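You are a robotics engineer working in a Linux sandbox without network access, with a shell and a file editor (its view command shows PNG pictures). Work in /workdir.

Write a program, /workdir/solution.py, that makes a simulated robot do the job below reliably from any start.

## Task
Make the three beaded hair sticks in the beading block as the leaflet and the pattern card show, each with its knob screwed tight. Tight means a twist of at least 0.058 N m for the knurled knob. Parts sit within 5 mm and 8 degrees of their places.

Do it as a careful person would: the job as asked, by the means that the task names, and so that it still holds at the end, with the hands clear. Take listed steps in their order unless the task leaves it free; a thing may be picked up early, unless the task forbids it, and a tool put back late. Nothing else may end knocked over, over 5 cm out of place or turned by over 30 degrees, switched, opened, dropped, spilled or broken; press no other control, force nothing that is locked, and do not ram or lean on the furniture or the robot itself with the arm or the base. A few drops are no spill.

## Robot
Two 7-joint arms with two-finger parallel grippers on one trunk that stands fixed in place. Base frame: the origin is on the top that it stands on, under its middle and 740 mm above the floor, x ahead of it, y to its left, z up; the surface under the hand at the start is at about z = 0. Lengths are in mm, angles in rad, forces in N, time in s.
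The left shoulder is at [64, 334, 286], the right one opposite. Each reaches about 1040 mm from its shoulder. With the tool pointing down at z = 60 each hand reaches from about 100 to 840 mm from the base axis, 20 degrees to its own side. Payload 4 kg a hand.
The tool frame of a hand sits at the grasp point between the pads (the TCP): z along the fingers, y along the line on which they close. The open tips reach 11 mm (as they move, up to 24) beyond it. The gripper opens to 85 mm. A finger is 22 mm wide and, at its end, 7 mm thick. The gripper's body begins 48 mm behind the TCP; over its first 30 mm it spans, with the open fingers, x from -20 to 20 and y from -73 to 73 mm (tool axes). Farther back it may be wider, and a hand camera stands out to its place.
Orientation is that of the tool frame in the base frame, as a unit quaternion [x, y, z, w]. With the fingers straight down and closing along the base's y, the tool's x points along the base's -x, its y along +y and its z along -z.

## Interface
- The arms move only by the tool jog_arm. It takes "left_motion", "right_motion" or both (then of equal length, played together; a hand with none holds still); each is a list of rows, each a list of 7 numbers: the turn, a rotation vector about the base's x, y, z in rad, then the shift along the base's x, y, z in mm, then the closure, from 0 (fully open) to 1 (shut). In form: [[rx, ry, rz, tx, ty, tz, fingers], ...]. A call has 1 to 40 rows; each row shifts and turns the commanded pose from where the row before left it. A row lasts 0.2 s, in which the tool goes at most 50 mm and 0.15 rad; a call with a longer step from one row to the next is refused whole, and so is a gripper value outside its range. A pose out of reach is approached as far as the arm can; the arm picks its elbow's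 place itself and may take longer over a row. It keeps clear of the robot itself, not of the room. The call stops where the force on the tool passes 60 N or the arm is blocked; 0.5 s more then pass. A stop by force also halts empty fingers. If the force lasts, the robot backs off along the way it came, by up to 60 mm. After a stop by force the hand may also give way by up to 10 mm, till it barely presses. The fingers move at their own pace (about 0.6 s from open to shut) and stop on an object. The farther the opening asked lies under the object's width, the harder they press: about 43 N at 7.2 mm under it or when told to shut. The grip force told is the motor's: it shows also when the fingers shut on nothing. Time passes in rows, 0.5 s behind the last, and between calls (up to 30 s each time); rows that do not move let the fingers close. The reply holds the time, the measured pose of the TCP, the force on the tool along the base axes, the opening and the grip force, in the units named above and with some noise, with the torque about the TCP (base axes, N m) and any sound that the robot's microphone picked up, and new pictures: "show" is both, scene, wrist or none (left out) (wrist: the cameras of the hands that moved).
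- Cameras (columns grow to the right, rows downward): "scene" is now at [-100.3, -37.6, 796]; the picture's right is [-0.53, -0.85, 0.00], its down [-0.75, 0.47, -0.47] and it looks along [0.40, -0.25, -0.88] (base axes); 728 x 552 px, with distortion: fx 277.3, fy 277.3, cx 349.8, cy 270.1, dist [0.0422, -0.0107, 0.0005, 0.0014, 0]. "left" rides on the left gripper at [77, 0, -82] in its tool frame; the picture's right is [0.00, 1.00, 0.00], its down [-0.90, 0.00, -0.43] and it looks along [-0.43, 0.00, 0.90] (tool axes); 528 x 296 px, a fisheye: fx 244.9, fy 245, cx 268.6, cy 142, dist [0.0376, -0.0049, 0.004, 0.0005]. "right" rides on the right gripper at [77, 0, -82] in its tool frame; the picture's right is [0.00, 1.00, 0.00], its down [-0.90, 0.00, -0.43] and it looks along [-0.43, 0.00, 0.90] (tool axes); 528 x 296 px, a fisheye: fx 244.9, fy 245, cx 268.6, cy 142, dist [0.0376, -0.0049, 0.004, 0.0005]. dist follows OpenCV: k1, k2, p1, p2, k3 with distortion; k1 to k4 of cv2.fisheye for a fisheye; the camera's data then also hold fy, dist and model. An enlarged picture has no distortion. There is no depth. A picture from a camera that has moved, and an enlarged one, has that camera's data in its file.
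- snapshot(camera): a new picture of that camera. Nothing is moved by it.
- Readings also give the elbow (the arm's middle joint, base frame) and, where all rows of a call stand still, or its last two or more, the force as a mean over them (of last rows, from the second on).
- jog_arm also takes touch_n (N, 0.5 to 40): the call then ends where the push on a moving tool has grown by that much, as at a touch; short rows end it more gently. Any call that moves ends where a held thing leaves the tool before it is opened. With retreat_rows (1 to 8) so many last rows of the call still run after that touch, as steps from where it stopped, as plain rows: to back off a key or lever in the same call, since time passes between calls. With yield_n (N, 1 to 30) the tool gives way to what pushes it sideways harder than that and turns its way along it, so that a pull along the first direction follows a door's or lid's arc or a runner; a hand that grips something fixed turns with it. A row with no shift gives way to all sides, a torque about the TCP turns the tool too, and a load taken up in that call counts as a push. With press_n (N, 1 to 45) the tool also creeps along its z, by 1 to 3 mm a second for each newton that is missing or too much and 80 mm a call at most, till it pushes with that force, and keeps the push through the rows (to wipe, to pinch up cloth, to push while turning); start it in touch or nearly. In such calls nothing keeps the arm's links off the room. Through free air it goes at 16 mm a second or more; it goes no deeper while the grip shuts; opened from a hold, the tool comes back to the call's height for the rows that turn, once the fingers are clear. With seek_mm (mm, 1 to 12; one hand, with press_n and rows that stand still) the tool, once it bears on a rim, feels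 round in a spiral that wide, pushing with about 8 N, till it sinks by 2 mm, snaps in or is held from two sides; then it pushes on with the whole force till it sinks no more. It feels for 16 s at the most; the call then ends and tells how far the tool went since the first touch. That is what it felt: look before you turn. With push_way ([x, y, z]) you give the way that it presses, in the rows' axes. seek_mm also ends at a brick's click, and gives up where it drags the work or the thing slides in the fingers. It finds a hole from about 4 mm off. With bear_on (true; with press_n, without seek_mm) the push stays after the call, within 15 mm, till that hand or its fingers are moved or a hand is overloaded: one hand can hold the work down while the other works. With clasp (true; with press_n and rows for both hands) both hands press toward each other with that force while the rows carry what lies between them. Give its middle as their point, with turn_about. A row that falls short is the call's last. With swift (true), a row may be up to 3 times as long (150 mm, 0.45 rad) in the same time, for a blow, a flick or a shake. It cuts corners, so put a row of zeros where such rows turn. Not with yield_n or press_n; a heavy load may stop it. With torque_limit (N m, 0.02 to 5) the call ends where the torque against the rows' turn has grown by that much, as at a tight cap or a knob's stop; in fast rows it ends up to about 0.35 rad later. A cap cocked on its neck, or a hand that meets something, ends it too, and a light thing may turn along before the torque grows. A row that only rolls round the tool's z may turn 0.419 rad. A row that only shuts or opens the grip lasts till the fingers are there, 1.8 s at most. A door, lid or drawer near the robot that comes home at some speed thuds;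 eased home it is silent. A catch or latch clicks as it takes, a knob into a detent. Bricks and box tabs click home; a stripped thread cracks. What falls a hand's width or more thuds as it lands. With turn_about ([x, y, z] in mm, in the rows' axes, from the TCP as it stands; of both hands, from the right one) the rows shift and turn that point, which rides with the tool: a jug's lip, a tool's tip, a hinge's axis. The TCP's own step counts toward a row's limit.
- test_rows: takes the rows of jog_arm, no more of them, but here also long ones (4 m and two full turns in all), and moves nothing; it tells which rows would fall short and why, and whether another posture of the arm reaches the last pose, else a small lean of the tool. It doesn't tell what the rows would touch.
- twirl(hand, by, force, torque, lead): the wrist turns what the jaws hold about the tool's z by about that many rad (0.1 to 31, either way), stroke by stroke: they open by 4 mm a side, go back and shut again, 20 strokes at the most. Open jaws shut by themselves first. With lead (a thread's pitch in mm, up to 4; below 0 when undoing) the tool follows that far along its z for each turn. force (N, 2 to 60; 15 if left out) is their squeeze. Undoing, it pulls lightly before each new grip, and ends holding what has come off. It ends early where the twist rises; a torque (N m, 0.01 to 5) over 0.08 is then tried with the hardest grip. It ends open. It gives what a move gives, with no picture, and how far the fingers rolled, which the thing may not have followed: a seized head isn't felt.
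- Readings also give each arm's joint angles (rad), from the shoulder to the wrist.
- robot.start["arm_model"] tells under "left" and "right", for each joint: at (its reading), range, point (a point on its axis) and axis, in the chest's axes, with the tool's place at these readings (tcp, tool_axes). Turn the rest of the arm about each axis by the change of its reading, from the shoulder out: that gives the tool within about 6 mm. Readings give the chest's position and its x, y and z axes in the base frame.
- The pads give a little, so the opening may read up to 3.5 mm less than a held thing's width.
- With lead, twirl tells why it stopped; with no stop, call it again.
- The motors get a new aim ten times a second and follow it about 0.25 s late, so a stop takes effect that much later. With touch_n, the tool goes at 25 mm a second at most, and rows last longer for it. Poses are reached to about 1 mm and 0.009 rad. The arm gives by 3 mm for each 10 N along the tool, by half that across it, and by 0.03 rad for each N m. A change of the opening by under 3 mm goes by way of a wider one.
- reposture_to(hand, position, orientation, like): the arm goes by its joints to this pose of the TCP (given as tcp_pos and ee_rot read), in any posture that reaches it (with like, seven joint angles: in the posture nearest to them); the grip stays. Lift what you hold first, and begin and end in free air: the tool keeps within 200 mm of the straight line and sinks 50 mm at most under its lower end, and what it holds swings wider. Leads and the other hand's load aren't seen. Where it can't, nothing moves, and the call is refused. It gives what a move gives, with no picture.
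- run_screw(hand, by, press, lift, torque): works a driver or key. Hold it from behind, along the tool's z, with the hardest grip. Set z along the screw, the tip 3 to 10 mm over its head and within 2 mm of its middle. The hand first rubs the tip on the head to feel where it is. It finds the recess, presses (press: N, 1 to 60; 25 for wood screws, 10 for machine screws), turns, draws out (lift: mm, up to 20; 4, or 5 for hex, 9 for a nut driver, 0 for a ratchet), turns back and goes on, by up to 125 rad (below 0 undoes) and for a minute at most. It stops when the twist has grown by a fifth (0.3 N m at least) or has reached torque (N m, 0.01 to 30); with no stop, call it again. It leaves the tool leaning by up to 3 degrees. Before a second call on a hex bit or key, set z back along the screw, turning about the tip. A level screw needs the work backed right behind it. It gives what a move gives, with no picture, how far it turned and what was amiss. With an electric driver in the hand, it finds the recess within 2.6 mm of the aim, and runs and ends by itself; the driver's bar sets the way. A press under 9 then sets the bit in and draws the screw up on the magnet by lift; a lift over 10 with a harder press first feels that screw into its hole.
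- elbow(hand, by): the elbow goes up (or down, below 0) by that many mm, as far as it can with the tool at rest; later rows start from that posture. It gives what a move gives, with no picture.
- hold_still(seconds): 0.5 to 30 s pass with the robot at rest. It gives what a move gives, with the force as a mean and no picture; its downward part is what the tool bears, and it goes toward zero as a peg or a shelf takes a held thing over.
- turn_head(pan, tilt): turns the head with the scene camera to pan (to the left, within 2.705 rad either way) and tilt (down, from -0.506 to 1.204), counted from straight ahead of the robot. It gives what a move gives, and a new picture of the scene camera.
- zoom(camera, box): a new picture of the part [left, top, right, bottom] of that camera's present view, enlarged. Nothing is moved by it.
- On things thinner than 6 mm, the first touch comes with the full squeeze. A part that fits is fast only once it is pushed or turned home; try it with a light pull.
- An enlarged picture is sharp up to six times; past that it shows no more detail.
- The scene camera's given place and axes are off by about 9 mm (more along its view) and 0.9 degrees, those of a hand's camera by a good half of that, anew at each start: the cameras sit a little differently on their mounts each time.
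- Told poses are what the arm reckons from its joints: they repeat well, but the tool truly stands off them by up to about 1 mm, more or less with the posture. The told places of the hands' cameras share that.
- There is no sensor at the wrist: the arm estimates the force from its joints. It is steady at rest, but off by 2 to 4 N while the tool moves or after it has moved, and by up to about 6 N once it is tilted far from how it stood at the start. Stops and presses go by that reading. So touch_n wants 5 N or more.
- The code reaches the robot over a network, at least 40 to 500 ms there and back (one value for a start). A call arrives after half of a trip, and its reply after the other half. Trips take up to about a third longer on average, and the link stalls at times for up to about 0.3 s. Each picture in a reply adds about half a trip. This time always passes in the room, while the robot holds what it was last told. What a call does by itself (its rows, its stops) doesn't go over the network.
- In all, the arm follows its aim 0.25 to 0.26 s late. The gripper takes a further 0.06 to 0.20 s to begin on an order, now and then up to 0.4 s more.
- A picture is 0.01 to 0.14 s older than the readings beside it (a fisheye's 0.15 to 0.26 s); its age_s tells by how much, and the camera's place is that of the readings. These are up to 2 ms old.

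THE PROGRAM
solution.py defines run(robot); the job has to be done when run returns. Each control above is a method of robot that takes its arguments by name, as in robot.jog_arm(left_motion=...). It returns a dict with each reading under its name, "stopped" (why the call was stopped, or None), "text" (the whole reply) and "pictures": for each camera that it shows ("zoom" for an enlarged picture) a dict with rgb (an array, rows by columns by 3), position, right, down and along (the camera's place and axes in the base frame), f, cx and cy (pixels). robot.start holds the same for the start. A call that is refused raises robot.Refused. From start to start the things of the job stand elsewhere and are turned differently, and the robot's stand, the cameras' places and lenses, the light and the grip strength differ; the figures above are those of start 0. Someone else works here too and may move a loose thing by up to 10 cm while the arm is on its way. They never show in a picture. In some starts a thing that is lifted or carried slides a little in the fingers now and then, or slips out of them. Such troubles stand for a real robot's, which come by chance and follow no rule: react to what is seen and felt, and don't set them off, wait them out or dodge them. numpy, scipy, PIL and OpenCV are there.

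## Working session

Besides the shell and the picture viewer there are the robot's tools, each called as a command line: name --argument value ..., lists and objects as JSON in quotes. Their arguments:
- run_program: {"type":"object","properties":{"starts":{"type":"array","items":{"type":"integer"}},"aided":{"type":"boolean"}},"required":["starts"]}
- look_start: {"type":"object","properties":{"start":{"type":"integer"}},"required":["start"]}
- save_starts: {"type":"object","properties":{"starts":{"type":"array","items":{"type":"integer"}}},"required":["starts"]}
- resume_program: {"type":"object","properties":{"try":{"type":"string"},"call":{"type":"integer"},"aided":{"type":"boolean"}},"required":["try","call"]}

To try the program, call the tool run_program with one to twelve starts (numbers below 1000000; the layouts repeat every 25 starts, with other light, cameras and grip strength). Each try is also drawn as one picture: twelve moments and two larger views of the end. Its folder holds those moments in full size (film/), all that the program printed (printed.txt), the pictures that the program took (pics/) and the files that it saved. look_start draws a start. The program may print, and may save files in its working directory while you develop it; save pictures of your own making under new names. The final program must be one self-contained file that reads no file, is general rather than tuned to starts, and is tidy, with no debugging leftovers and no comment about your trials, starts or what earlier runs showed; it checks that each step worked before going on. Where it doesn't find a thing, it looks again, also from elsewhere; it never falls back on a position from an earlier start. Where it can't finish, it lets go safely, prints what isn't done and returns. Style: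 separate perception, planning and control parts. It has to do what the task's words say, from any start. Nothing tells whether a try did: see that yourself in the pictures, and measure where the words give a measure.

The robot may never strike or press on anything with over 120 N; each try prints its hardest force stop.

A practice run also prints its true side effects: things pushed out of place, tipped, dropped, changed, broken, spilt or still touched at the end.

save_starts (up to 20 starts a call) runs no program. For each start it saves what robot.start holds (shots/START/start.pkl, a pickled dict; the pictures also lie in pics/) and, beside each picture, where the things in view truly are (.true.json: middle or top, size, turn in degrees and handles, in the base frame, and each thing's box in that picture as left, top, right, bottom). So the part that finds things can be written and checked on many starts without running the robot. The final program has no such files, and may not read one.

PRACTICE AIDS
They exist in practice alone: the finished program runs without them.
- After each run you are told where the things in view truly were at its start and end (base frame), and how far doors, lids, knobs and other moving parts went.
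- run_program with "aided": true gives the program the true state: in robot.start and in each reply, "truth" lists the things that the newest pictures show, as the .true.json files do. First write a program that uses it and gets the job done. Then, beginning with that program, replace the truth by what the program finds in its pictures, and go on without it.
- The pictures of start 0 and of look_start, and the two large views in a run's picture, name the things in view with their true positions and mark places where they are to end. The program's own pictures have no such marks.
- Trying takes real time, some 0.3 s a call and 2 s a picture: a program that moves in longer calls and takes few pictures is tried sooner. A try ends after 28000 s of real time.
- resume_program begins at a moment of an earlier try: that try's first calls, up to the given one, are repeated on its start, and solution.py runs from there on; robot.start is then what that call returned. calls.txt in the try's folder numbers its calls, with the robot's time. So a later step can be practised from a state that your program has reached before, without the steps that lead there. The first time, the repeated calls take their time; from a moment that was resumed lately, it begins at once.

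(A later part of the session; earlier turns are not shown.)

```bash
cd /workdir; cat dev/lib.py dev/w_log.py dev/w_inj.py; cat dev/t_39.py; ls runs | tail -8; tail -40 runs/033_start8/log.txt | cut -c1-220
```

```text
import glob, json, pickle, os, time, sys
src=''.join(open(f).read() for f in sorted(glob.glob('/workdir/dev/src/*.py')))
exec(compile(src,'sol','exec'))
np.set_printoptions(precision=2,suppress=True,linewidth=200)
K2=.5**.5
def W(u,v,z): return np.array([(u+v)*K2,(v-u)*K2,z])
def uv(P):
    P=np.array(P,float); return np.stack([(P[...,0]-P[...,1])*K2,(P[...,0]+P[...,1])*K2,P[...,2]],-1)
def pic(f):
    f=f[:-4] if f.endswith('.png') else f
    d=json.load(open(f+'.json')); d['rgb']=cv2.imread(f+'.png')[...,::-1].copy(); return d
def view(f,seat=None):
    v=View(pic(f),np.eye(4) if seat is None else seat); v.name=f.split('/')[-1]; return v
SEAT0=moved(np.eye(4),(-1.7,-2.33,3.49),np.array([-.26,-.46,-.32])/100)
def img(v): return np.clip(v.rgb[...,::-1]*255,0,255).astype(np.uint8).copy()
def draw(im,v,fit,col=(0,0,255),s=1):
    m,sp,w=fit.shape.edges(fit.pose,v.eye)
    for a,b in zip(v.project(m-sp/2),v.project(m+sp/2)):
        cv2.line(im,tuple((((a+.5)*s-.5)*16).astype(int)),tuple((((b+.5)*s-.5)*16).astype(int)),col,1,cv2.LINE_AA,4)
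    return im
def crop(im,v,P,mm=16,out=300):
    c=v.project(P); h=mm*v.scale(np.array(P,float)); k=out/(2*h)
    return cv2.warpAffine(im,np.array([[k,0,out/2-k*c[0]],[0,k,out/2-k*c[1]]]),(out,out),flags=cv2.INTER_CUBIC)
def show(v,fits,P=None,mm=16,out=300,text=''):
    P=fits[0].place if P is None else P
    o=crop(img(v),v,P,mm,out); c=v.project(P); k=out/(2*mm*v.scale(np.array(P,float)))
    for fit,col in zip(fits,[(0,0,255),(255,0,0),(0,200,0)]):
        m,sp,w=fit.shape.edges(fit.pose,v.eye)
        for a,b in zip(v.project(m-sp/3),v.project(m+sp/3)):
            cv2.line(o,tuple((((a-c)*k+out/2)*16).astype(int)),tuple((((b-c)*k+out/2)*16).astype(int)),col,1,cv2.LINE_AA,4)
    cv2.putText(o,text,(3,13),0,.42,(0,0,0),3); cv2.putText(o,text,(3,13),0,.42,(255,255,255),1)
    return o
def sheet(ims,cols=6,f='/workdir/dev/m.png'):
    H=max(i.shape[0] for i in ims); Wd=max(i.shape[1] for i in ims)
    ims=[np.pad(i,((0,H-i.shape[0]),(0,Wd-i.shape[1]),(0,0))) for i in ims]; ims+=[ims[0]*0]*(-len(ims)%cols)
    cv2.imwrite(f,np.vstack([np.hstack(ims[k:k+cols]) for k in range(0,len(ims),cols)]))
def to8(rgb): return np.clip(rgb[...,::-1]*255,0,255).astype(np.uint8).copy()
def truths(s):
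    out={}
    for f in glob.glob(f'/workdir/shots/{s}/pics/*.true.json'):
        for t in json.load(open(f))['things']: out[tuple(t['centre'])]=t
    return list(out.values())
def data(s):
    F=sorted(glob.glob(f'/workdir/runs/019_start{s}/pics/*.png')); c=pickle.load(open(f'/workdir/dev/cal{s}.pkl','rb')); seat=c['seat']
    return [view(f,seat['s' if i in(2,3) else 'l' if i==0 or i>=26 else 'r']) for i,f in enumerate(F)],c['hr']
_w=open('/workdir/dev/w_log.py').read(); exec(_w[_w.index('def bench_of'):_w.index('def save_state')])
def states(run): return [json.loads(l) for l in open(f'/workdir/runs/{run}/states.jsonl')]
def survey_views(run):
    seats={'left':np.eye(4),'right':np.eye(4)}; out=[]; side='right'
    for f in sorted(glob.glob(f'/workdir/runs/{run}/pics/*.png'))[3:]:
        k=f[:-4].split('_')[-1]; side=side if k=='zoom' else k
        out.append(view(f,seats[side])); out[-1].side=side
    R=[v for v in out if v.side=='right']; L=[v for v in out if v.side=='left']
    wide=[v for v in R[:15] if v.fisheye]; b=calibrate(wide+R[15:20],find_block(wide[-1],W(430,-40,0),170),20)
    if L: calibrate(L[:5],b,.7)
    return dict(board=R[:3],table=R[3:15],calr=R[15:20],stick=L[:1],call=L[1:5],seats=seats,block=b)
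exec(open('/workdir/dev/start0.py').read())
SURVEYS={**{s:f'021_start{s}' for s in range(4)},**{s:f'022_start{s}' for s in range(4,12)}}

def pics_by_call(run):
    """call number -> picture file, from the order of the pictures"""
    F=sorted(glob.glob(f'/workdir/runs/{run}/pics/*.png'),key=lambda f:int(f.split('/')[-1].split('_')[0]))[3:]
    C=[int(l.split()[0]) for l in open(f'/workdir/runs/{run}/calls.txt') if l.split()[0].isdigit() and l.split()[-1] in('snapshot','zoom','turn_head')]
    assert len(F)==len(C),(len(F),len(C))
    return dict(zip(C,F))


# ---------------- DEV WRAPPER ----------------
import pickle, traceback, sys, builtins, time
np.set_printoptions(precision=1, suppress=True, linewidth=200)
_LOG = []
def log(*a):
    with open("log.txt", "a") as f:
        builtins.print(*a, file=f)
def print(*a):
    builtins.print(*a); log("PRINT", *a)
def _uv(P):
    P = np.array(P, float); return np.round([(P[0] - P[1]) * .5 ** .5, (P[0] + P[1]) * .5 ** .5, P[2]], 1)
class Proxy:
    def __init__(self, robot):
        self._r, self.start, self.Refused, self.n, self.cpu, self.truth, self.t = robot, robot.start, robot.Refused, 0, time.process_time(), None, 0
    def __getattr__(self, name):
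        f = getattr(self._r, name)
        def call(**k):
            think = time.process_time() - self.cpu
            fr = sys._getframe(1); chain = []
            while fr and len(chain) < 9:
                if fr.f_code.co_name not in ("call", "<genexpr>", "<listcomp>", "<module>", "jog", "_picture", "enlarge", "_enter", "swing", "can_go", "guarded", "_run_code", "_run_module_as_main"): chain.append(fr.f_code.co_name)
                fr = fr.f_back
            chain = "<".join(chain[:chain.index("persist")] if "persist" in chain else chain)
            side = k.get("hand") or k.get("camera") or ("left" if "left_motion" in k else "right")
            brief = {a: (len(b) if a.endswith("motion") else b) for a, b in k.items() if a not in ("position", "orientation", "like", "hand", "camera")}
            try:
                r = f(**k)
            except self.Refused as e:
                log("   REFUSED", name, side, chain, _uv(k["position"]) if "position" in k else "", np.round(k.get("like", []), 2).tolist(), e); self.cpu = time.process_time(); raise
            self.n += 1; self.t = r.get("t", self.t)
            if r.get("truth"): self.truth = r["truth"]
            s = f"{self.n:4d} t={self.t:6.1f} cpu={think:4.1f} {name[:5]} {side[0]} {list(brief.values())}"
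            if f"{side}_tcp_pos" in r and name != "test_rows":
                s += f" {_uv(r[side + '_tcp_pos'])} o={r[side + '_opening']} g={r[side + '_grasp_force']:.0f} F={np.array(r[side + '_ft_force'])}"
                if name == "reposture_to": s += f" q={np.round(r[side + '_joint angles'], 2).tolist()} dq={np.abs(np.array(r[side + '_joint angles']) - k['like']).max():.2f}"
            if name == "test_rows" and "short" in r["text"]: s += " " + r["text"][:200]
            if r.get("stopped"): s += " STOP " + r["stopped"][:60]
            for line in r["text"].split("\n"):
                if "sound" in line.lower() or "rolled" in line: s += " | " + line[:100]
            log(s, chain); self.cpu = time.process_time()
            return r
        return call
def state_of(job):
    st = job.station; b = st.bench
    def part(p): return (p.colour, p.place.tolist(), p.votes)
    return dict(block=b.block.tolist(), stacks=[(s.hole.tolist(), s.wanted, bool(s.standing), s.beads, bool(s.capped), bool(s.tight)) for s in b.stacks],
                boards=[(x.pose.tolist(), int(x.width)) for x in b.boards],
                mat=b.mat and b.mat.pose.tolist(),
                parts=[part(p) for p in b.parts], sticks=[(s.pose.tolist(), s.seen_from.tolist()) for s in b.sticks],
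                cradle=[(c.pose.tolist(), c.half.tolist(), c.pad) for c in b.cradle],
                seats=[st.left.seat.tolist(), st.right.seat.tolist()], joints=[st.left.joints.tolist(), st.right.joints.tolist()],
                openings=[st.left.opening, st.right.opening], call=st.robot.n)
def bench_of(d):
    A = np.array
    return Bench(A(d["block"]), [Stack(A(s[0]), tuple(s[1]), *s[2:]) for s in d["stacks"]], [Board(A(x[0]), x[1]) for x in d["boards"]],
                 Mat(A(d["mat"])) if d["mat"] and len(d["mat"]) == 4 else None, [Part(c, A(p), v) for c, p, v in d["parts"]],
                 [Stick(A(p), A(e)) for p, e in d["sticks"]], [Box(A(p), h, pad) for p, h, pad in d["cradle"]])
def save_state(job):
    import json
    if job.station.bench is not None:
        with open("states.jsonl", "a") as f: f.write(json.dumps(state_of(job)) + "\n")
def traced(name, show):
    f = globals()[name]
    def g(*a, **k):
        r = f(*a, **k)
        try: log("      *", name, show(r, *a, **k))
        except Exception as e: log("      *", name, "??", e)
        return r
    globals()[name] = g
def _true(P, name=""):
    T = [t for t in (JOB.station.robot.truth or []) if name in t["name"]]
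    if not T: return ""
    t = min(T, key=lambda t: norm(np.array(t["centre"]) - P))
    return f"TRUE {t['name']} {_uv(t['centre'])} tilt {t.get('tilt')} yaw {t.get('yaw')}"
def _fit(f): return f"q={f.quality:.2f} at={_uv(f.place)} axis={np.round(f.pose[:3, 2], 2).tolist()}"
def _held(f): return f"q={f.quality:.2f} at={f.place} axis={np.round(f.pose[:3, 2], 3).tolist()}"
traced("measure_part", lambda r, p, *a: (p.colour, _uv(p.place), r and (r[0], _fit(r[1])), _true(p.place)))
traced("measure_held", lambda r, s, e, *a: (e[:3, 3], _held(r), _uv(carry(a[0], r.place)), _true(carry(a[0], r.place))))
traced("measure_held_stick", lambda r, e, *a: (e[:3, 3], np.round(e[:3, 2], 3).tolist(), _held(r), _uv(carry(a[0] @ r.pose, (0, 0, -22))), _true(carry(a[0], r.place), "stick")))
traced("measure_tip", lambda r, v, h, b: None if r is None else (_uv(r), _uv(r - h), _true(h, "stick")))
traced("measure_stick", lambda r, s, *a: (_uv(s.pose[:3, 3]), None if r is None else (_uv(r[:3, 3]), np.round(r[:3, 2], 3).tolist()), _true(s.pose[:3, 3], "stick")))
traced("is_shown", lambda r, f, c, v: (r, c, round(float(sweep(f.shape, f.pose, v, 1).quality), 2), colour_at(v, f.place, 6), _uv(f.place), _true(f.place)))
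traced("calibrate", lambda r, v, h, d: (len(v), None if r is None else [_uv(x).tolist() for x in carry(r, HOLES)], v and v[0].seat[:3, 3]))
_persist = persist
def persist(station, step, tries):
    log("==== STEP", getattr(step, "func", step).__name__, [_uv(a.hole) for a in getattr(step, "args", [])], "t", station.robot.t)
    r = _persist(station, step, tries)
    save_state(JOB)
    STEPS.append(1)
    if len(STEPS) == STOP_AFTER: raise Trouble("dev stop")
    return r
STEPS, STOP_AFTER = [], 0
_Job = Job
def Job(robot):
    global JOB
    JOB = _Job(robot); return JOB
_run = run
def guarded(f, robot):
    try: f(Proxy(robot))
    except Exception:
        log(traceback.format_exc()); builtins.print(traceback.format_exc()[-700:])
def run(robot): guarded(_run, robot)
traced("measure_gap", lambda r, h, k, *a: (round(r, 1), _uv(k), _true(k)))

# ---- injected drops
class Dropping(Proxy):
    def __init__(self, robot):
        Proxy.__init__(self, robot)
        rng = np.random.default_rng(int(abs(robot.start["left_tcp_pos"][0] * 10)))
        self.todo = {int(rng.integers(1, 4)): ["carry", "hover", "descent", "carry"][int(rng.integers(4))]}
        for step, kind in zip(rng.choice(np.arange(4, 16), 4, replace=False), ["carry", "sight", "descent", "sight"]): self.todo[int(step)] = kind
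        self.todo[int(rng.integers(16, 19))] = ["carry", "sight", "descent"][int(rng.integers(3))]
        log("SCHEDULE", self.todo)
    def __getattr__(self, name):
        f = Proxy.__getattr__(self, name)
        if name not in ("jog_arm", "reposture_to"): return f
        def call(**k):
            kind = self.todo.get(len(STEPS))
            side = k.get("hand") or ("left" if "left_motion" in k else "right")
            hand = getattr(JOB.station, side)
            if kind is None or hand.load is None: return f(**k)
            fr = sys._getframe(1); chain = []
            while fr: chain.append(fr.f_code.co_name); fr = fr.f_back
            jog = Proxy.__getattr__(self, "jog_arm"); key = side + "_motion"
            if kind == "carry" and name == "reposture_to" and ("come_over" in chain or "insert" in chain):
                q = (hand.joints + np.array(k["like"])) / 2; p = hand.arm.place(q)[2][0]
                try: f(hand=side, position=p[:3, 3].tolist(), like=q.tolist(), orientation=Rotation.from_matrix(p[:3, :3]).as_quat().tolist())
                except self.Refused: pass
            elif kind == "sight" and "put_on" in chain and "line_up" in chain: pass
            elif kind == "hover" and "goes_in" in chain: pass
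            elif kind == "descent" and "feel_to" in chain and ("put_on" in chain or "goes_in" in chain):
                jog(**{key: k[key][:8 if "goes_in" in chain else 4]}, touch_n=8)
            else: return f(**k)
            log("DROP", kind); del self.todo[len(STEPS)]
            c = hand.closure_for(hand.opening + 6)
            jog(**{key: [[0, 0, 0, 0, 0, 0, c]]})
            r = jog(**{key: [[0, 0, 0, 0, 0, 0, 1]]})
            r["stopped"] = f"stopped ({side} hand): the held thing left the tool; the commanded pose is now the measured one"
            return r
        return call
def guarded(f, robot):
    try: f(Dropping(robot))
    except Exception:
        log(traceback.format_exc()); builtins.print(traceback.format_exc()[-700:])
exec(open('/workdir/dev/mock.py').read().split("if __name__")[0])
S=states('031_start39'); d=S[-1]; b=bench_of(d)
for s in b.sticks: print(uv(s.pose[:3,3]),s.pose[:3,2],uv(s.seen_from))
for c in b.cradle: print('cradle',uv(c.pose[:3,3]),c.half,c.pad)
print([(uv(x.pose[:3,3]),x.width) for x in b.boards]); print([(p.colour,uv(p.place).round().tolist(),p.votes) for p in b.parts])
robot=MockRobot()
for k,q in zip(('left','right'),d['joints']): robot.q[k]=np.array(q); robot.pose[k]=robot.arm[k].place(robot.q[k])[2][0]
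robot.open={'left':28.,'right':60.}; robot.start.update(robot.reply())
job=Job(robot); st=job.station; st.bench=b
stack=sorted(b.stacks,key=lambda s:-apart(s.hole,st.left.arm.shoulder))[1]
for stick in b.sticks:
    pl=st.planner(st.left,stick)
    for lean in np.radians([0,-10,-20,-30,12]):
        held = frame((-5, 0, 16), (0, 1, 0), (math.cos(lean), 0, math.sin(lean)))
        print(round(math.degrees(lean)), next((p.cost for p in standing_plans(pl,stack.hole,held)),None))
    print(uv(stick.pose[:3,3]),[round(p.cost,1) for p in stick_grasp_plans(pl,stick.pose,lambda l:0)])
stick=b.sticks[0]
print('--- sensitivity')
for du,dv,z in [(0,0,20),(5,3.6,31),(5,3.6,20),(0,0,31),(-4,0,20),(4,0,20),(8,0,20),(0,-3,20),(0,3,20),(4,-3,20),(8,-4,20),(0,0,14),(0,0,25)]:
    stick.pose=frame(W(191+du,-128+dv,z),UP,W(1,0,0)); pl=st.planner(st.left,stick)
    P=list(stick_grasp_plans(pl,stick.pose,lambda l:0 if l<0.1 else None))
    print(du,dv,z,b.in_cradle(stick),len(P),[round(float(p.cost),1) for p in P[:5]], [round(float(pl.hand_gap(p.way,28)),1) for p in P[:5]])
032_start3
032_start4
032_start5
032_start6
033_start10
033_start11
033_start7
033_start8
 862 t=1234.0 cpu= 0.0 hold_ r [0.5] [629.   74.6 207.1] o=28.0 g=0 F=[-0.7 -1.1  1.7] wait<close_up<examine<take<go_for<fetch<add_knob
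 863 t=1234.0 cpu= 0.0 zoom r [[229, 54, 317, 142]] close_up<examine<take<go_for<fetch<add_knob
      * is_shown (True, 'brass', 0.55, 'brass', array([628.2,  74. ,   7.5]), 'TRUE hair stick [504.2 -38.9  89. ] tilt 1 yaw -30.0')
      * measure_part ('brass', array([629.2,  74.3,   7.2]), ('brass', 'q=0.59 at=[628.2  74.    7.5] axis=[0.0, 0.0, 1.0]'), 'TRUE hair stick [504.2 -38.9  89. ] tilt 1 yaw -30.0')
 864 t=1234.0 cpu= 1.3 test_ r [2] reach<take<go_for<fetch<add_knob
 865 t=1236.7 cpu= 0.0 jog_a r [1] [629.   74.6 207.1] o=26.0 g=0 F=[-0.8 -1.1  1.7] open_to<reach<take<go_for<fetch<add_knob
 866 t=1237.8 cpu= 0.0 jog_a r [3] [628.1  75.   81.5] o=26.0 g=0 F=[-0.1  0.1  1.4] glide<reach<take<go_for<fetch<add_knob
 867 t=1238.9 cpu= 0.0 hold_ r [0.5] [628.   74.5  81.5] o=26.0 g=0 F=[-0.2 -0.1  1.6] wait<close_up<examine<take<go_for<fetch<add_knob
 868 t=1238.9 cpu= 0.0 zoom r [[233, 102, 321, 190]] close_up<examine<take<go_for<fetch<add_knob
      * is_shown (True, 'brass', 0.59, 'brass', array([627.7,  73.9,   7.5]), 'TRUE hair stick [504.2 -38.9  89. ] tilt 1 yaw -30.0')
      * measure_part ('brass', array([628.2,  74. ,   7.5]), ('brass', 'q=0.63 at=[627.7  73.9   7.5] axis=[0.0, 0.0, 1.0]'), 'TRUE hair stick [504.2 -38.9  89. ] tilt 1 yaw -30.0')
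 869 t=1238.9 cpu= 1.3 test_ r [2] reach<take<go_for<fetch<add_knob
 870 t=1241.3 cpu= 0.0 jog_a r [2] [628.1  74.   81.2] o=26.0 g=0 F=[-0.4 -1.   0.9] glide<reach<take<go_for<fetch<add_knob
 871 t=1244.3 cpu= 0.0 jog_a r [12, 8] [627.4  73.8  25.9] o=26.0 g=0 F=[-0.7  0.7  0.9] feel_to<pick_up<take<go_for<fetch<add_knob
 872 t=1245.2 cpu= 0.0 jog_a r [1] [627.6  73.8  25.9] o=13.5 g=28 F=[-1.5  1.1  0.9] grip<pick_up<take<go_for<fetch<add_knob
 873 t=1247.0 cpu= 0.0 jog_a r [6] [627.9  74.  196.1] o=13.5 g=29 F=[-2.   0.4  0.4] glide<pick_up<take<go_for<fetch<add_knob
 874 t=1247.0 cpu= 0.0 test_ r [1] reach<go_to<add_knob
 875 t=1248.6 cpu= 0.0 jog_a r [5] [700.5 -70.3  89.4] o=13.5 g=29 F=[-1.6 -0.9  0. ] glide<reach<go_to<add_knob
 876 t=1252.8 cpu= 0.5 repos l [] [421.5  35.  256.7] o=60.0 g=0 F=[-1.7  1.1  3.1] q=[0.81, 0.78, 0.02, 1.2, -0.92, 1.21, -1.35] dq=0.02 reach<add_knob
 877 t=1252.8 cpu= 0.0 test_ l [2] reach<add_knob
 878 t=1254.0 cpu= 0.0 jog_a l [1] [421.3  35.1 256.7] o=28.0 g=0 F=[-3.3  0.3  2.3] open_to<reach<add_knob
 879 t=1255.5 cpu= 0.0 jog_a l [4] [426.6  -9.5 106.5] o=28.0 g=0 F=[0.6 0.  0.4] glide<reach<add_knob
 880 t=1257.5 cpu= 0.0 jog_a l [7, 10] [429.3 -33.9  84.3] o=28.0 g=0 F=[-1.4  0.2  2.2] feel_to<add_knob
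 881 t=1261.5 cpu= 0.2 repos r [] [574. -25. 199.] o=13.5 g=29 F=[-1.   0.1  1.5] q=[-0.34, 0.22, -0.1, 2.0, 0.06, 0.93, 0.08] dq=0.03 reach<come_over<screw_on<add_knob
DROP carry
 882 t=1262.7 cpu= 0.0 jog_a r [1] [574.1 -25.  198.9] o=19.5 g=0 F=[-1.1  0.2  1.8] reach<come_over<screw_on<add_knob
 883 t=1263.8 cpu= 0.0 jog_a r [1] [574.1 -25.  198.9] o=0.0 g=23 F=[-1.1  0.1  1.6] reach<come_over<screw_on<add_knob
 884 t=1266.5 cpu= 0.0 repos r [] [ 520.4 -189.9  199.9] o=0.0 g=23 F=[-0.2 -1.2  0.3] q=[-0.88, 0.26, 0.65, 2.22, -0.62, 1.24, -0.44] dq=0.02 reach<go_to<rest<add_knob
PRINT trying again: something slipped out of the right hand
PRINT trying again: the left hand cannot get out of the way
PRINT trying again: the left hand cannot get out of the way
PRINT trying again: the left hand cannot get out of the way
PRINT trying again: the left hand cannot get out of the way
PRINT trying again: the left hand cannot get out of the way
PRINT trying again: the left hand cannot get out of the way
PRINT giving up: the left hand cannot get out of the way
PRINT the left hand stays where it is: the left hand cannot get out of the way
PRINT stick 1 is done
PRINT stick 2 is not done: its knob is not tight
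PRINT stick 3 is not done: its knob is not tight
```

```bash
cd /workdir; grep -n "PRINT\|DROP\|STEP\|measure_stick\|SCHEDULE" runs/033_start10/log.txt | cut -c1-230 | head -70; echo; for r in 7 8 11; do grep -n "DROP\|SCHEDULE" runs/033_start$r/log.txt | head -2;  done; echo; echo "tip None / all:"; cat runs/03[013]_*/log.txt | grep "measure_tip" | awk '{n++; if ($3=="None") k++} END {print k, n}'; grep -c "measure_tip None" runs/03[013]_*/log.txt
```

```text
1:SCHEDULE {2: 'carry', 4: 'carry', 8: 'sight', 12: 'descent', 5: 'sight', 17: 'descent'}
2:==== STEP run [] t 0
77:      * measure_stick (array([ 178. , -126.2,   14.1]), (array([ 192.7, -127.1,   22. ]), [0.725, -0.684, 0.075]), 'TRUE hair stick [ 169. -128.   20.] tilt 90 yaw 45.0')
78:      * measure_stick (array([179.9, -78.2,  14.1]), (array([191.2, -79.7,  19. ]), [0.706, -0.708, -0.009]), 'TRUE hair stick [169.  -79.9  20. ] tilt 90 yaw 45.0')
79:      * measure_stick (array([177.9, -30.2,  14.1]), (array([191.7, -31.7,  20.8]), [0.701, -0.712, -0.027]), 'TRUE hair stick [169.  -31.8  20. ] tilt 90 yaw 45.0')
80:      * measure_stick (array([185.9, -60.2,  14.1]), None, 'TRUE hair stick [169.  -79.9  20. ] tilt 90 yaw 45.0')
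81:==== STEP stand [array([504.9, -40. ,  50. ])] t 135.4
87:      * measure_stick (array([191.2, -79.7,  19. ]), (array([190.7, -80. ,  20. ]), [0.705, -0.709, 0.0]), 'TRUE hair stick [169.  -79.9  20. ] tilt 90 yaw 45.0')
92:      * measure_stick (array([190.7, -80. ,  20. ]), (array([190.7, -80. ,  20.2]), [0.706, -0.708, 0.004]), 'TRUE hair stick [169.  -79.9  20. ] tilt 90 yaw 45.0')
113:==== STEP stand [array([429.9, -40. ,  50. ])] t 189.5
119:      * measure_stick (array([ 191.7, -127.6,   20. ]), (array([ 190.4, -128.2,   20. ]), [0.706, -0.708, 0.0]), 'TRUE hair stick [ 169. -128.   20.] tilt 90 yaw 45.0')
124:      * measure_stick (array([ 190.4, -128.2,   20. ]), (array([ 190.3, -128.1,   20. ]), [0.707, -0.707, 0.003]), 'TRUE hair stick [ 169. -128.   20.] tilt 90 yaw 45.0')
131:DROP carry
134:PRINT trying again: the left hand was stopped: stopped (left hand): the held thing left the tool; the commanded pose is now the measured one
162:      * measure_stick (array([615.9,  24.1,  14.1]), (array([611.4,  27.6,   6.9]), [0.895, -0.446, 0.013]), 'TRUE hair stick [589.7  21.2   6. ] tilt 89 yaw -124.0')
163:      * measure_stick (array([375.9, -66.1,  14.1]), None, 'TRUE hair stick [504.9 -39.6  89. ] tilt 0 yaw -34.0')
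164:      * measure_stick (array([425.9, -68. ,  14.1]), None, 'TRUE hair stick [504.9 -39.6  89. ] tilt 0 yaw -34.0')
165:      * measure_stick (array([495.9, -42. ,  14.1]), None, 'TRUE hair stick [504.9 -39.6  89. ] tilt 0 yaw -34.0')
166:      * measure_stick (array([617.8,  26.1,  14.1]), (array([611.4,  27.7,   6.5]), [0.894, -0.447, 0.019]), 'TRUE hair stick [589.7  21.2   6. ] tilt 89 yaw -124.0')
167:      * measure_stick (array([449.9, -14. ,  14.1]), None, 'TRUE hair stick [504.9 -39.6  89. ] tilt 0 yaw -34.0')
168:      * measure_stick (array([479.9, -14. ,  14.1]), None, 'TRUE hair stick [504.9 -39.6  89. ] tilt 0 yaw -34.0')
169:      * measure_stick (array([413.9, -14.1,  14.1]), None, 'TRUE hair stick [504.9 -39.6  89. ] tilt 0 yaw -34.0')
170:      * measure_stick (array([617.8,  30.1,  14.1]), (array([611.4,  27.7,   6.6]), [0.894, -0.448, 0.018]), 'TRUE hair stick [589.7  21.2   6. ] tilt 89 yaw -124.0')
171:      * measure_stick (array([185.9, -30.2,  14.1]), (array([191.5, -32.1,  21.2]), [0.703, -0.711, -0.014]), 'TRUE hair stick [169.  -31.8  20. ] tilt 90 yaw 45.0')
172:      * measure_stick (array([445.9, -14. ,  14.1]), None, 'TRUE hair stick [504.9 -39.6  89. ] tilt 0 yaw -34.0')
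173:      * measure_stick (array([417.9, -16.1,  14.1]), None, 'TRUE hair stick [504.9 -39.6  89. ] tilt 0 yaw -34.0')
179:      * measure_stick (array([190.6, -32.2,  20. ]), (array([190.8, -31.9,  20. ]), [0.705, -0.71, 0.0]), 'TRUE hair stick [169.  -31.8  20. ] tilt 90 yaw 45.0')
184:      * measure_stick (array([190.8, -31.9,  20. ]), (array([190.7, -31.8,  20.2]), [0.705, -0.709, 0.002]), 'TRUE hair stick [169.  -31.8  20. ] tilt 90 yaw 45.0')
205:==== STEP stand [array([354.9, -40.1,  50. ])] t 332.2
206:PRINT trying again: the left hand has no way to where it is needed
232:      * measure_stick (array([563.9,   4. ,  14.1]), None, 'TRUE hair stick [589.7  21.2   6. ] tilt 89 yaw -124.0')
233:      * measure_stick (array([609.9,  20.1,  14.1]), (array([611.7,  27.7,   6.7]), [0.894, -0.448, 0.019]), 'TRUE hair stick [589.7  21.2   6. ] tilt 89 yaw -124.0')
234:      * measure_stick (array([505.9, -36. ,  14.1]), None, 'TRUE hair stick [504.9 -39.6  89. ] tilt 0 yaw -34.0')
235:PRINT trying again: the left hand has no way to where it is needed
263:      * measure_stick (array([185.9, -50.2,  14.1]), None, 'TRUE hair stick [431.3 -41.   89. ] tilt 1 yaw -50.0')
264:      * measure_stick (array([609.9,  20.1,  14.1]), (array([612.4,  28. ,   6.3]), [0.894, -0.447, 0.025]), 'TRUE hair stick [589.7  21.2   6. ] tilt 89 yaw -124.0')
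265:PRINT trying again: the left hand has no way to where it is needed
291:      * measure_stick (array([617.9,  24.1,  14.1]), (array([611.3,  27.5,   6.3]), [0.895, -0.447, 0.012]), 'TRUE hair stick [589.7  21.2   6. ] tilt 89 yaw -124.0')
292:      * measure_stick (array([429.9, -68. ,  14.1]), None, 'TRUE hair stick [431.3 -41.   89. ] tilt 1 yaw -50.0')
293:PRINT trying again: the left hand has no way to where it is needed
317:      * measure_stick (array([385.9, -66.1,  14.1]), None, 'TRUE hair stick [431.3 -41.   89. ] tilt 1 yaw -50.0')
318:      * measure_stick (array([565.9,   4. ,  14.1]), None, 'TRUE hair stick [589.7  21.2   6. ] tilt 89 yaw -124.0')
319:      * measure_stick (array([429.9, -68. ,  14.1]), None, 'TRUE hair stick [431.3 -41.   89. ] tilt 1 yaw -50.0')
320:      * measure_stick (array([609.9,  20.1,  14.1]), (array([611.4,  27.7,   6.2]), [0.894, -0.448, 0.017]), 'TRUE hair stick [589.7  21.2   6. ] tilt 89 yaw -124.0')
321:      * measure_stick (array([503.9, -34. ,  14.1]), None, 'TRUE hair stick [504.9 -39.6  89. ] tilt 0 yaw -34.0')
322:      * measure_stick (array([479.9, -66. ,  14.1]), None, 'TRUE hair stick [504.9 -39.6  89. ] tilt 0 yaw -34.0')
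323:PRINT trying again: the left hand has no way to where it is needed
351:      * measure_stick (array([ 718.1, -341.9,   14.1]), None, 'TRUE hair stick [504.9 -39.6  89. ] tilt 0 yaw -34.0')
352:      * measure_stick (array([615.9,  22.1,  14.1]), (array([611.9,  27.8,   6.1]), [0.894, -0.448, 0.023]), 'TRUE hair stick [589.7  21.2   6. ] tilt 89 yaw -124.0')
353:PRINT giving up: the left hand has no way to where it is needed
356:PRINT stick 1 is not done: it is not in the block, the teal bead is not on, the white bead is not on, the pink bead is not on, the yellow bead is not on, its knob is not tight
357:PRINT stick 2 is not done: the purple bead is not on, the yellow bead is not on, the teal bead is not on, the red bead is not on, its knob is not tight
358:PRINT stick 3 is not done: the white bead is not on, the blue bead is not on, the green bead is not on, the pink bead is not on, its knob is not tight

1:SCHEDULE {1: 'hover', 15: 'carry', 7: 'sight', 4: 'descent', 6: 'sight', 17: 'descent'}
109:DROP hover
1:SCHEDULE {1: 'hover', 7: 'carry', 13: 'sight', 14: 'descent', 4: 'sight', 17: 'carry'}
109:DROP hover
1:SCHEDULE {3: 'descent', 6: 'carry', 12: 'sight', 15: 'descent', 9: 'sight', 18: 'descent'}
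172:DROP descent

tip None / all:
3 161
runs/030_start0/log.txt:0
runs/030_start12/log.txt:0
runs/030_start2/log.txt:0
runs/030_start9/log.txt:0
runs/031_start38/log.txt:0
runs/031_start39/log.txt:0
runs/031_start40/log.txt:0
runs/031_start41/log.txt:0
runs/033_start10/log.txt:0
runs/033_start11/log.txt:3
runs/033_start7/log.txt:0
runs/033_start8/log.txt:0
```

```bash
cd /workdir; for f in runs/03[013]_*/log.txt; do echo $f $(grep -c "feel_to<put_on<start" $f) knobs $(grep -c "STEP add_knob" $f) beadsfeel $(grep -c "2.2\|feel_to<put_on<add_bead" $f) $(grep -c "line_up<put_on<add_bead" $f) $(grep -c "measure_tip" $f); done; sed -n '/^ 87[0-9] /,$p' runs/033_start11/log.txt | cut -c1-200 | head -42
```

```text
runs/030_start0/log.txt 4 knobs 3 beadsfeel 154 17 17
runs/030_start12/log.txt 3 knobs 3 beadsfeel 118 18 15
runs/030_start2/log.txt 0 knobs 0 beadsfeel 103 14 10
runs/030_start9/log.txt 3 knobs 3 beadsfeel 102 22 15
runs/031_start38/log.txt 2 knobs 3 beadsfeel 123 20 15
runs/031_start39/log.txt 0 knobs 0 beadsfeel 9 0 0
runs/031_start40/log.txt 4 knobs 3 beadsfeel 168 17 18
runs/031_start41/log.txt 3 knobs 3 beadsfeel 104 20 15
runs/033_start10/log.txt 0 knobs 0 beadsfeel 32 0 0
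runs/033_start11/log.txt 5 knobs 3 beadsfeel 133 20 21
runs/033_start7/log.txt 5 knobs 3 beadsfeel 132 22 18
runs/033_start8/log.txt 1 knobs 2 beadsfeel 141 24 17
 870 t=1544.7 cpu= 0.4 repos l [] [495.8  34.2 256.7] o=60.0 g=0 F=[-1.2  1.3  2.5] q=[0.8, 0.97, -0.01, 0.79, -0.85, 1.33, -1.53] dq=0.01 reach<add_knob
 871 t=1544.7 cpu= 0.0 test_ l [2] reach<add_knob
 872 t=1546.4 cpu= 0.0 jog_a l [1] [495.7  34.1 256.3] o=28.1 g=0 F=[-0.6  1.   1.6] open_to<reach<add_knob
 873 t=1547.9 cpu= 0.0 jog_a l [4] [502.  -10.3 107.3] o=28.1 g=0 F=[-0.2  1.1  1.8] glide<reach<add_knob
 874 t=1550.1 cpu= 0.0 jog_a l [7, 10] [504.7 -34.3  84.9] o=28.1 g=0 F=[-1.4  0.6  0.4] feel_to<add_knob
 875 t=1559.5 cpu= 0.2 repos r [] [505.4 -39.9 261.1] o=13.3 g=41 F=[ 0.5  0.2 -2.9] q=[-0.29, -0.02, -0.09, 2.04, 0.0, 1.12, 0.99] dq=0.09 reach<come_over<screw_on<add_knob
 876 t=1559.5 cpu= 0.0 test_ r [2] reach<come_over<screw_on<add_knob
 877 t=1560.7 cpu= 0.0 jog_a r [1] [504.9 -43.8 225.4] o=13.3 g=40 F=[-0.2 -0.2 -1. ] glide<sight<put_on<start<screw_on<add_knob
 878 t=1562.0 cpu= 0.0 hold_ r [0.5] [505.  -44.  226.3] o=13.3 g=41 F=[-0.8 -0.2 -1.5] wait<close_up<sight<put_on<start<screw_on<add_knob
 879 t=1562.0 cpu= 0.0 zoom r [[229, 135, 317, 223]] close_up<sight<put_on<start<screw_on<add_knob
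      * measure_held (array([-0.2,  0. , 18.4]), 'q=0.71 at=[-0.2  0.1 18.4] axis=[0.0, 0.0, -1.0]', array([505.2, -44.2, 207.9]), 'TRUE barrel bead [500.6 -45.3 159. ] tilt 3 yaw -153.0')
      * measure_tip (array([499.8, -46. , 173. ]), array([ -5.8,  -5.9, 123. ]), 'TRUE hair stick [502.8 -41.7  89. ] tilt 3 yaw -30.0')
 880 t=1564.2 cpu= 0.2 jog_a r [4] [499.8 -45.8 203.8] o=13.3 g=40 F=[-0.4  0.  -1.9] glide<line_up<put_on<start<screw_on<add_knob
 881 t=1565.7 cpu= 0.0 jog_a r [4, 8] [499.6 -45.9 200.3] o=13.3 g=41 F=[ 1.1  0.5 -0.7] feel_to<put_on<start<screw_on<add_knob
DROP descent
 882 t=1567.1 cpu= 0.0 jog_a r [1] [499.6 -45.8 200.4] o=19.2 g=0 F=[ 0.4  0.6 -0.2] feel_to<put_on<start<screw_on<add_knob
 883 t=1568.3 cpu= 0.0 jog_a r [1] [499.4 -45.9 200.4] o=13.6 g=40 F=[ 0.2  1.  -0.6] feel_to<put_on<start<screw_on<add_knob
 884 t=1569.2 cpu= 0.0 jog_a r [1] [498.9 -46.  212.6] o=13.6 g=42 F=[-0.1  0.4 -2.4] glide<put_on<start<screw_on<add_knob
 885 t=1570.2 cpu= 0.0 jog_a r [1] [506.1 -43.5 227.5] o=13.6 g=41 F=[-0.2  2.  -2. ] glide<sight<put_on<start<screw_on<add_knob
 886 t=1571.5 cpu= 0.0 hold_ r [0.5] [505.9 -43.8 227.6] o=13.6 g=41 F=[-0.4  1.8 -1.9] wait<close_up<sight<put_on<start<screw_on<add_knob
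 887 t=1571.5 cpu= 0.0 zoom r [[230, 133, 318, 221]] close_up<sight<put_on<start<screw_on<add_knob
      * measure_held (array([-0.2,  0.1, 19.9]), 'q=0.61 at=[ 2.1  0.5 19.9] axis=[0.0, 0.0, -1.0]', array([506.4, -41.7, 207.7]), 'TRUE barrel bead [505.6 -43.1 186. ] tilt 2 yaw -153.0')
      * measure_tip None
 888 t=1573.0 cpu= 0.2 jog_a r [1] [505.1 -45.9 237.6] o=13.6 g=41 F=[ 0.3  0.  -1.9] glide<sight<put_on<start<screw_on<add_knob
 889 t=1574.2 cpu= 0.0 hold_ r [0.5] [504.6 -46.  237.2] o=13.3 g=41 F=[-0.1  0.2 -1.1] wait<close_up<sight<put_on<start<screw_on<add_knob
 890 t=1574.2 cpu= 0.0 zoom r [[230, 127, 318, 215]] close_up<sight<put_on<start<screw_on<add_knob
      * measure_held (array([ 2.1,  0.5, 19.9]), 'q=0.61 at=[ 2.3  0.4 19.9] axis=[0.0, 0.0, -1.0]', array([505.1, -43.7, 217.3]), 'TRUE barrel bead [504.9 -45.3 195. ] tilt 2 yaw -153.0')
      * measure_tip None
 891 t=1576.1 cpu= 0.2 hold_ r [0.5] [504.8 -45.9 237.2] o=13.3 g=41 F=[-0.6  0.5 -0.4] wait<has_lost_load<rise<put_on<start<screw_on<add_knob
 892 t=1577.0 cpu= 0.0 jog_a r [1] [504.9 -46.  261.2] o=13.3 g=40 F=[-0.8  1.4 -3. ] glide<rise<put_on<start<screw_on<add_knob
 893 t=1578.3 cpu= 0.0 hold_ r [0.5] [504.9 -46.  260.9] o=13.3 g=41 F=[-0.2  1.6 -2.4] wait<has_lost_load<rise<screw_on<add_knob
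 894 t=1579.2 cpu= 0.0 jog_a r [1] [504.9 -46.  260.9] o=13.3 g=40 F=[-0.3  1.5 -2.4] glide<rise<screw_on<add_knob
 895 t=1585.1 cpu= 0.0 repos r [] [ 521.  -190.2  200.2] o=13.3 g=41 F=[0.5 0.5 1. ] q=[-0.87, 0.27, 0.66, 2.22, -0.62, 1.25, -0.44] dq=0.02 reach<go_to<rest<add_knob
 896 t=1587.7 cpu= 0.0 jog_a l [9] [495.6  34.3 256.1] o=28.1 g=0 F=[-0.3  1.5  0.7] glide<add_knob
PRINT trying again: the pin's tip is not to be seen
 897 t=1588.9 cpu= 0.0 hold_ r [0.5] [ 520.7 -189.8  200.2] o=13.3 g=41 F=[ 1.6  0.6 -0.2] wait<has_lost_load
 898 t=1590.7 cpu= 0.0 repos r [] [ 548.  -199.4  152. ] o=0.0 g=31 F=[ 0.2 -0.2  0.2] q=[-0.76, 0.38, 0.44, 2.09, -0.43, 1.09, -0.37] dq=0.44 STOP stopped (right hand): the held thing left the tool; 
PRINT trying again: the right hand was stopped: stopped (right hand): the held thing left the tool; the commanded pose is now the measured one
 899 t=1592.0 cpu= 0.0 hold_ r [0.5] [ 547.7 -200.   152.4] o=0.0 g=30 F=[1.1 0.3 0.1] wait<has_lost_load
 900 t=1596.4 cpu= 0.0 repos l [] [-20.1 210.  450. ] o=28.1 g=0 F=[-1.   0.5  1.1] q=[1.09, -0.3, -0.04, 1.64, -0.01, 1.8, -0.34] dq=0.07 reach<go_to<rest<go_for<fetch<add_knob
 901 t=1597.8 cpu= 0.0 jog_a l [1] [-19.8 209.9 450. ] o=60.0 g=0 F=[-1.   0.8  0.8] open_to<reach<go_to<rest<go_for<fetch<add_knob
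 902 t=1601.8 cpu= 0.0 repos r [] [ 510.4 -219.9  350.7] o=0.0 g=31 F=[-0.6  0.2 -1.5] q=[-0.88, -0.18, 0.03, 1.88, 0.0, 1.44, -1.45] dq=0.03 reach<go_to<visit<scan_table<search_parts<choose<go_for<fe
```

```bash
cd /workdir; cat dev/mock.py | head -120; sed -n 120,134p runs/033_start10/log.txt | cut -c1-200
```

```text
exec(open('/workdir/dev/lib.py').read())
import types, traceback
class Refused(Exception): pass
class MockRobot:
    Refused=Refused
    def __init__(s):
        s.start=dict(START0); s.arm={k:Arm(START0,k) for k in('left','right')}; s.fine={k:Arm(START0,k) for k in('left','right')}
        for a in s.fine.values(): a.SWIVELS=np.arange(-1.5,1.5,.02)[:,None]
        s.q={k:np.array(START0['arm_model'][k]['at']) for k in s.arm}; s.pose={k:s.arm[k].place(s.q[k])[2][0] for k in s.arm}; s.open={k:85. for k in s.arm}; s.t=0; s.notes=[]
        s.start.update(s.reply()); s.start['pictures']={k:pic(f'/workdir/start0/pics/000_{k}') for k in s.arm}
        for k in s.arm:
            c=s.pose[k]@frame((77,0,-82),(0,1,0),(-.43,0,.9)); s.start['pictures'][k].update(position=c[:3,3],right=c[:3,0],along=c[:3,2])
    def reply(s):
        r={'stopped':None,'t':s.t}
        for k in s.arm: r.update({k+'_ee_rot':Rotation.from_matrix(s.pose[k][:3,:3]).as_quat(),k+'_tcp_pos':s.pose[k][:3,3].copy(),k+'_joint angles':s.q[k].copy(),k+'_opening':s.open[k],k+'_ft_force':np.zeros(3),k+'_grasp_force':25})
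        return r
    def follow(s,k,rows):
        p,q,P=s.pose[k],s.q[k],[]
        for r in rows:
            g=moved(p,r[3:6],r[:3]); P+=between(p,g,40,.3); p=g
        a=s.fine[k]; J=a.postures(np.array(P)); ok=True
        for i in range(len(P)):
            c=J[:,i]; d=np.sum((c-q)**2,1)+1e3*(a.slack(c).min(1)<0); q2=c[np.argmin(d)]; ok&=d.min()<4; q=q2
        return p,q,ok
    def jog_arm(s,left_motion=None,right_motion=None,**o):
        k='left' if left_motion else 'right'; rows=np.array(left_motion or right_motion); assert len(rows)<=40
        assert norm(rows[:,3:6],axis=1).max()<=50 and (norm(rows[:,:3],axis=1).max()<=.15 or np.abs(rows[:,:2]).max()<1e-6)
        s.pose[k],s.q[k],ok=s.follow(k,rows); s.open[k]=85*(1-rows[-1,6]) if rows[-1,6]<1 else s.width[k]; s.t+=.2*len(rows)+.8
        if not ok: s.notes.append('jog limit '+k)
        return s.reply()
    def test_rows(s,left_motion=None,right_motion=None):
        return {'text':'ok' if s.follow('left' if left_motion else 'right',np.array(left_motion or right_motion))[2] else 'short'}
    def reposture_to(s,hand,position,orientation,like):
        s.t+=1.5+3*np.abs(np.array(like)-s.q[hand]).max(); s.q[hand]=np.array(like); p=np.eye(4); p[:3,:3]=Rotation.from_quat(orientation).as_matrix(); p[:3,3]=position; s.pose[hand]=p; return s.reply()
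    def hold_still(s,seconds): return s.reply()
    def twirl(s,**k): s.open['right']=21; return {**s.reply(),'stopped':'twist'}
    width={'left':12,'right':14}
def load_bench(s):
    d=pickle.load(open(f'/workdir/dev/bench{s}.pkl','rb'))
    b=Bench(d['block'],[Stack(*x) for x in d['stacks']],[Board(*x) for x in d['boards']],Mat(d['mat']),[Part(*x) for x in d['parts'] if x[2]>2 or (x[0]=='brass' and x[2]>1)],[Stick(*x) for x in d['sticks']])
    b.cradle=[x.cradle() for x in b.sticks]; return b
TRUE={}
def true_fit(part,mat):
    if part not in TRUE:
        z=MAT_HEIGHT*(mat.inside(part.place)>0); sh=part.shape; rng=np.random.default_rng(int(part.place[0]*10))
        lying=rng.random()<LYING and part.votes<100
        TRUE[part]=Fit(sh,frame(at_height(part.place,z+sh.width/2),UP,heading(rng.random()*6.28)) if lying else frame(at_height(part.place,z+sh.height/2),heading(rng.random()*6.28)),1,1)
    return TRUE[part]
LYING=0
def measure_part(part,views,mat): return part.colour,true_fit(part,mat)
def measure_stick(st,views): return frame(W(191.5,min((-32,-80,-128),key=lambda v:abs(v-uv(st.pose[:3,3])[1])),20),UP,W(1,0,0))
def measure_held(shape,e,tool,view): return Fit(shape,e,1,1)
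def measure_held_stick(e,tool,views): return Fit(STICK,e,1,1)
def measure_tip(view,hole,bare): return at_height(hole,tip_height(hole))+(3,-3,0)
Hand._picture=lambda s,*a,**k: types.SimpleNamespace(told=s.pose@CAMERA_MOUNT,eye=(s.pose@CAMERA_MOUNT)[:3,3])
Hand.enlarge=lambda s,*a: s._picture()
Hand.look=lambda s: s._picture()
Survey.note_parts_around=lambda *a:None
Threading.is_on_pin=lambda *a:True
def locate(shape,guesses,views,reach): return Fit(shape,guesses[0][0],1,1)
def is_shown(*a): return True
def measure_gap(*a): return 0
Screwing.resists_pull=lambda s:True
def _grip(s,least,most): s.robot.width[s.side]=most; s.jog([[0,0,0,0,0,0,1]]); return True
Hand.grip=_grip
_reach=Station.reach; TRACE=[]
def reach(s,hand,plans,stage=0,but=None):
    t=time.time(); t0=s.robot.t; who=sys._getframe(1).f_code.co_name
    try: p=_reach(s,hand,plans,stage,but)
    except Blocked: TRACE.append(f'{who}:BLOCKED[{time.time()-t:.1f}]'); raise
    e=p.way[-1] if who!='insert' else p.way[2]; pl=s.planner(hand,but)
    lean=math.degrees(math.atan2(e[2,0],-e[2,2])); face=math.degrees(wrap(azimuth(e[:3,0]*math.cos(deg(lean))+e[:3,2]*math.sin(deg(lean)))-azimuth(s.bench.block[:3,0])))
    TRACE.append(f'{who}:f{face:.0f} l{lean:.0f} c{p.cost:.0f} g{pl.hand_gap(e,p.opening):.0f} z{e[2,3]:.0f} {s.robot.t-t0:.0f}s'+(f' [cpu{time.time()-t:.1f}]' if time.time()-t>1.5 else ''))
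    return p
Station.reach=reach
_persist=persist
def persist(station,step,tries):
    TRACE.clear(); name=getattr(step,'func',step).__name__; st=getattr(step,'args',[None])[0]; t0=station.robot.t; tag=''
    if name in('add_bead','add_knob'):
        c=st.wanted[st.beads] if name=='add_bead' else 'brass'; p=max([p for p in station.bench.parts if p.colour==c],key=lambda p:p.votes); tag=f'{c}@{uv(p.place)[:2].round().astype(int).tolist()}'
    try: return _persist(station,step,tries)
    finally:
        if VERBOSE or any('BLOCKED' in x for x in TRACE) or station.robot.notes: print(f'  {name} {st and round(uv(st.hole)[0])} {tag} {station.robot.t-t0:.0f}s |',' | '.join(TRACE),set(station.robot.notes) or '')
        station.robot.notes.clear()
VERBOSE=True
def simulate(b):
    robot=MockRobot(); job=Job(robot); job.station.bench=b
    def run():
        for h in(job.station.left,job.station.right): h.glide(moved(h.aim,40*UP)); job.survey.rest(h)
        list(job.survey.visit(job.station.left,Survey.HOLE_STATIONS['left'][-1:]))
    job.survey.run=run
    try: job.build()
    except Trouble as e: print('GAVE UP',e)
    job.clear_away(); return job
if __name__=='__main__':
    VERBOSE=sys.argv[1]=='v'
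    for s in map(int,sys.argv[2:]):
        t=time.time(); print('== layout',s); job=simulate(load_bench(s)); print('   sim',round(job.station.robot.t),'cpu',round(time.time()-t))
 106 t= 201.7 cpu= 0.4 test_ l [2] reach<take<stand
 107 t= 204.7 cpu= 0.0 jog_a l [3] [221.  -90.5  80.1] o=28.3 g=0 F=[1.4 0.2 0.7] glide<reach<take<stand
 108 t= 206.1 cpu= 0.0 hold_ r [0.5] [ 550.5 -189.4  239.9] o=60.0 g=0 F=[ 0.3 -0.3 -0.9] wait<close_up<take<stand
 109 t= 206.1 cpu= 0.0 zoom l [[194, 42, 356, 204]] close_up<take<stand
      * measure_stick (array([ 190.4, -128.2,   20. ]), (array([ 190.3, -128.1,   20. ]), [0.707, -0.707, 0.003]), 'TRUE hair stick [ 169. -128.   20.] tilt 90 yaw 45.0')
 110 t= 206.1 cpu= 0.7 test_ l [2] reach<take<stand
 111 t= 208.8 cpu= 0.0 jog_a l [1] [221.3 -90.2  80.6] o=28.3 g=0 F=[ 0.6 -0.6  0.8] glide<reach<take<stand
 112 t= 211.9 cpu= 0.0 jog_a l [11, 8] [ 202.  -117.9   36.6] o=28.3 g=0 F=[ 2.2 -0.6  1.5] feel_to<pick_up<take<stand
 113 t= 213.2 cpu= 0.0 jog_a l [1] [ 201.9 -117.9   36.6] o=12.0 g=37 F=[ 2.7 -1.   1.2] grip<pick_up<take<stand
 114 t= 215.2 cpu= 0.0 jog_a l [6] [260.1 -32.3 172. ] o=12.0 g=37 F=[ 1.7 -1.   0.3] glide<pick_up<take<stand
 115 t= 218.7 cpu= 0.4 repos l [] [471.9  19.4 275.2] o=12.0 g=37 F=[0.3 0.1 2.6] q=[0.94, 0.63, -0.06, 1.33, -0.61, 0.67, 0.12] dq=0.01 reach<insert<stand
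DROP carry
 116 t= 220.0 cpu= 0.0 jog_a l [1] [471.9  19.4 275.7] o=17.7 g=0 F=[0.9 0.  2.7] reach<insert<stand
 117 t= 221.4 cpu= 0.0 jog_a l [1] [471.9  19.4 275.6] o=0.0 g=30 F=[0.7 0.4 2.2] reach<insert<stand
PRINT trying again: the left hand was stopped: stopped (left hand): the held thing left the tool; the commanded pose is now the measured one
```

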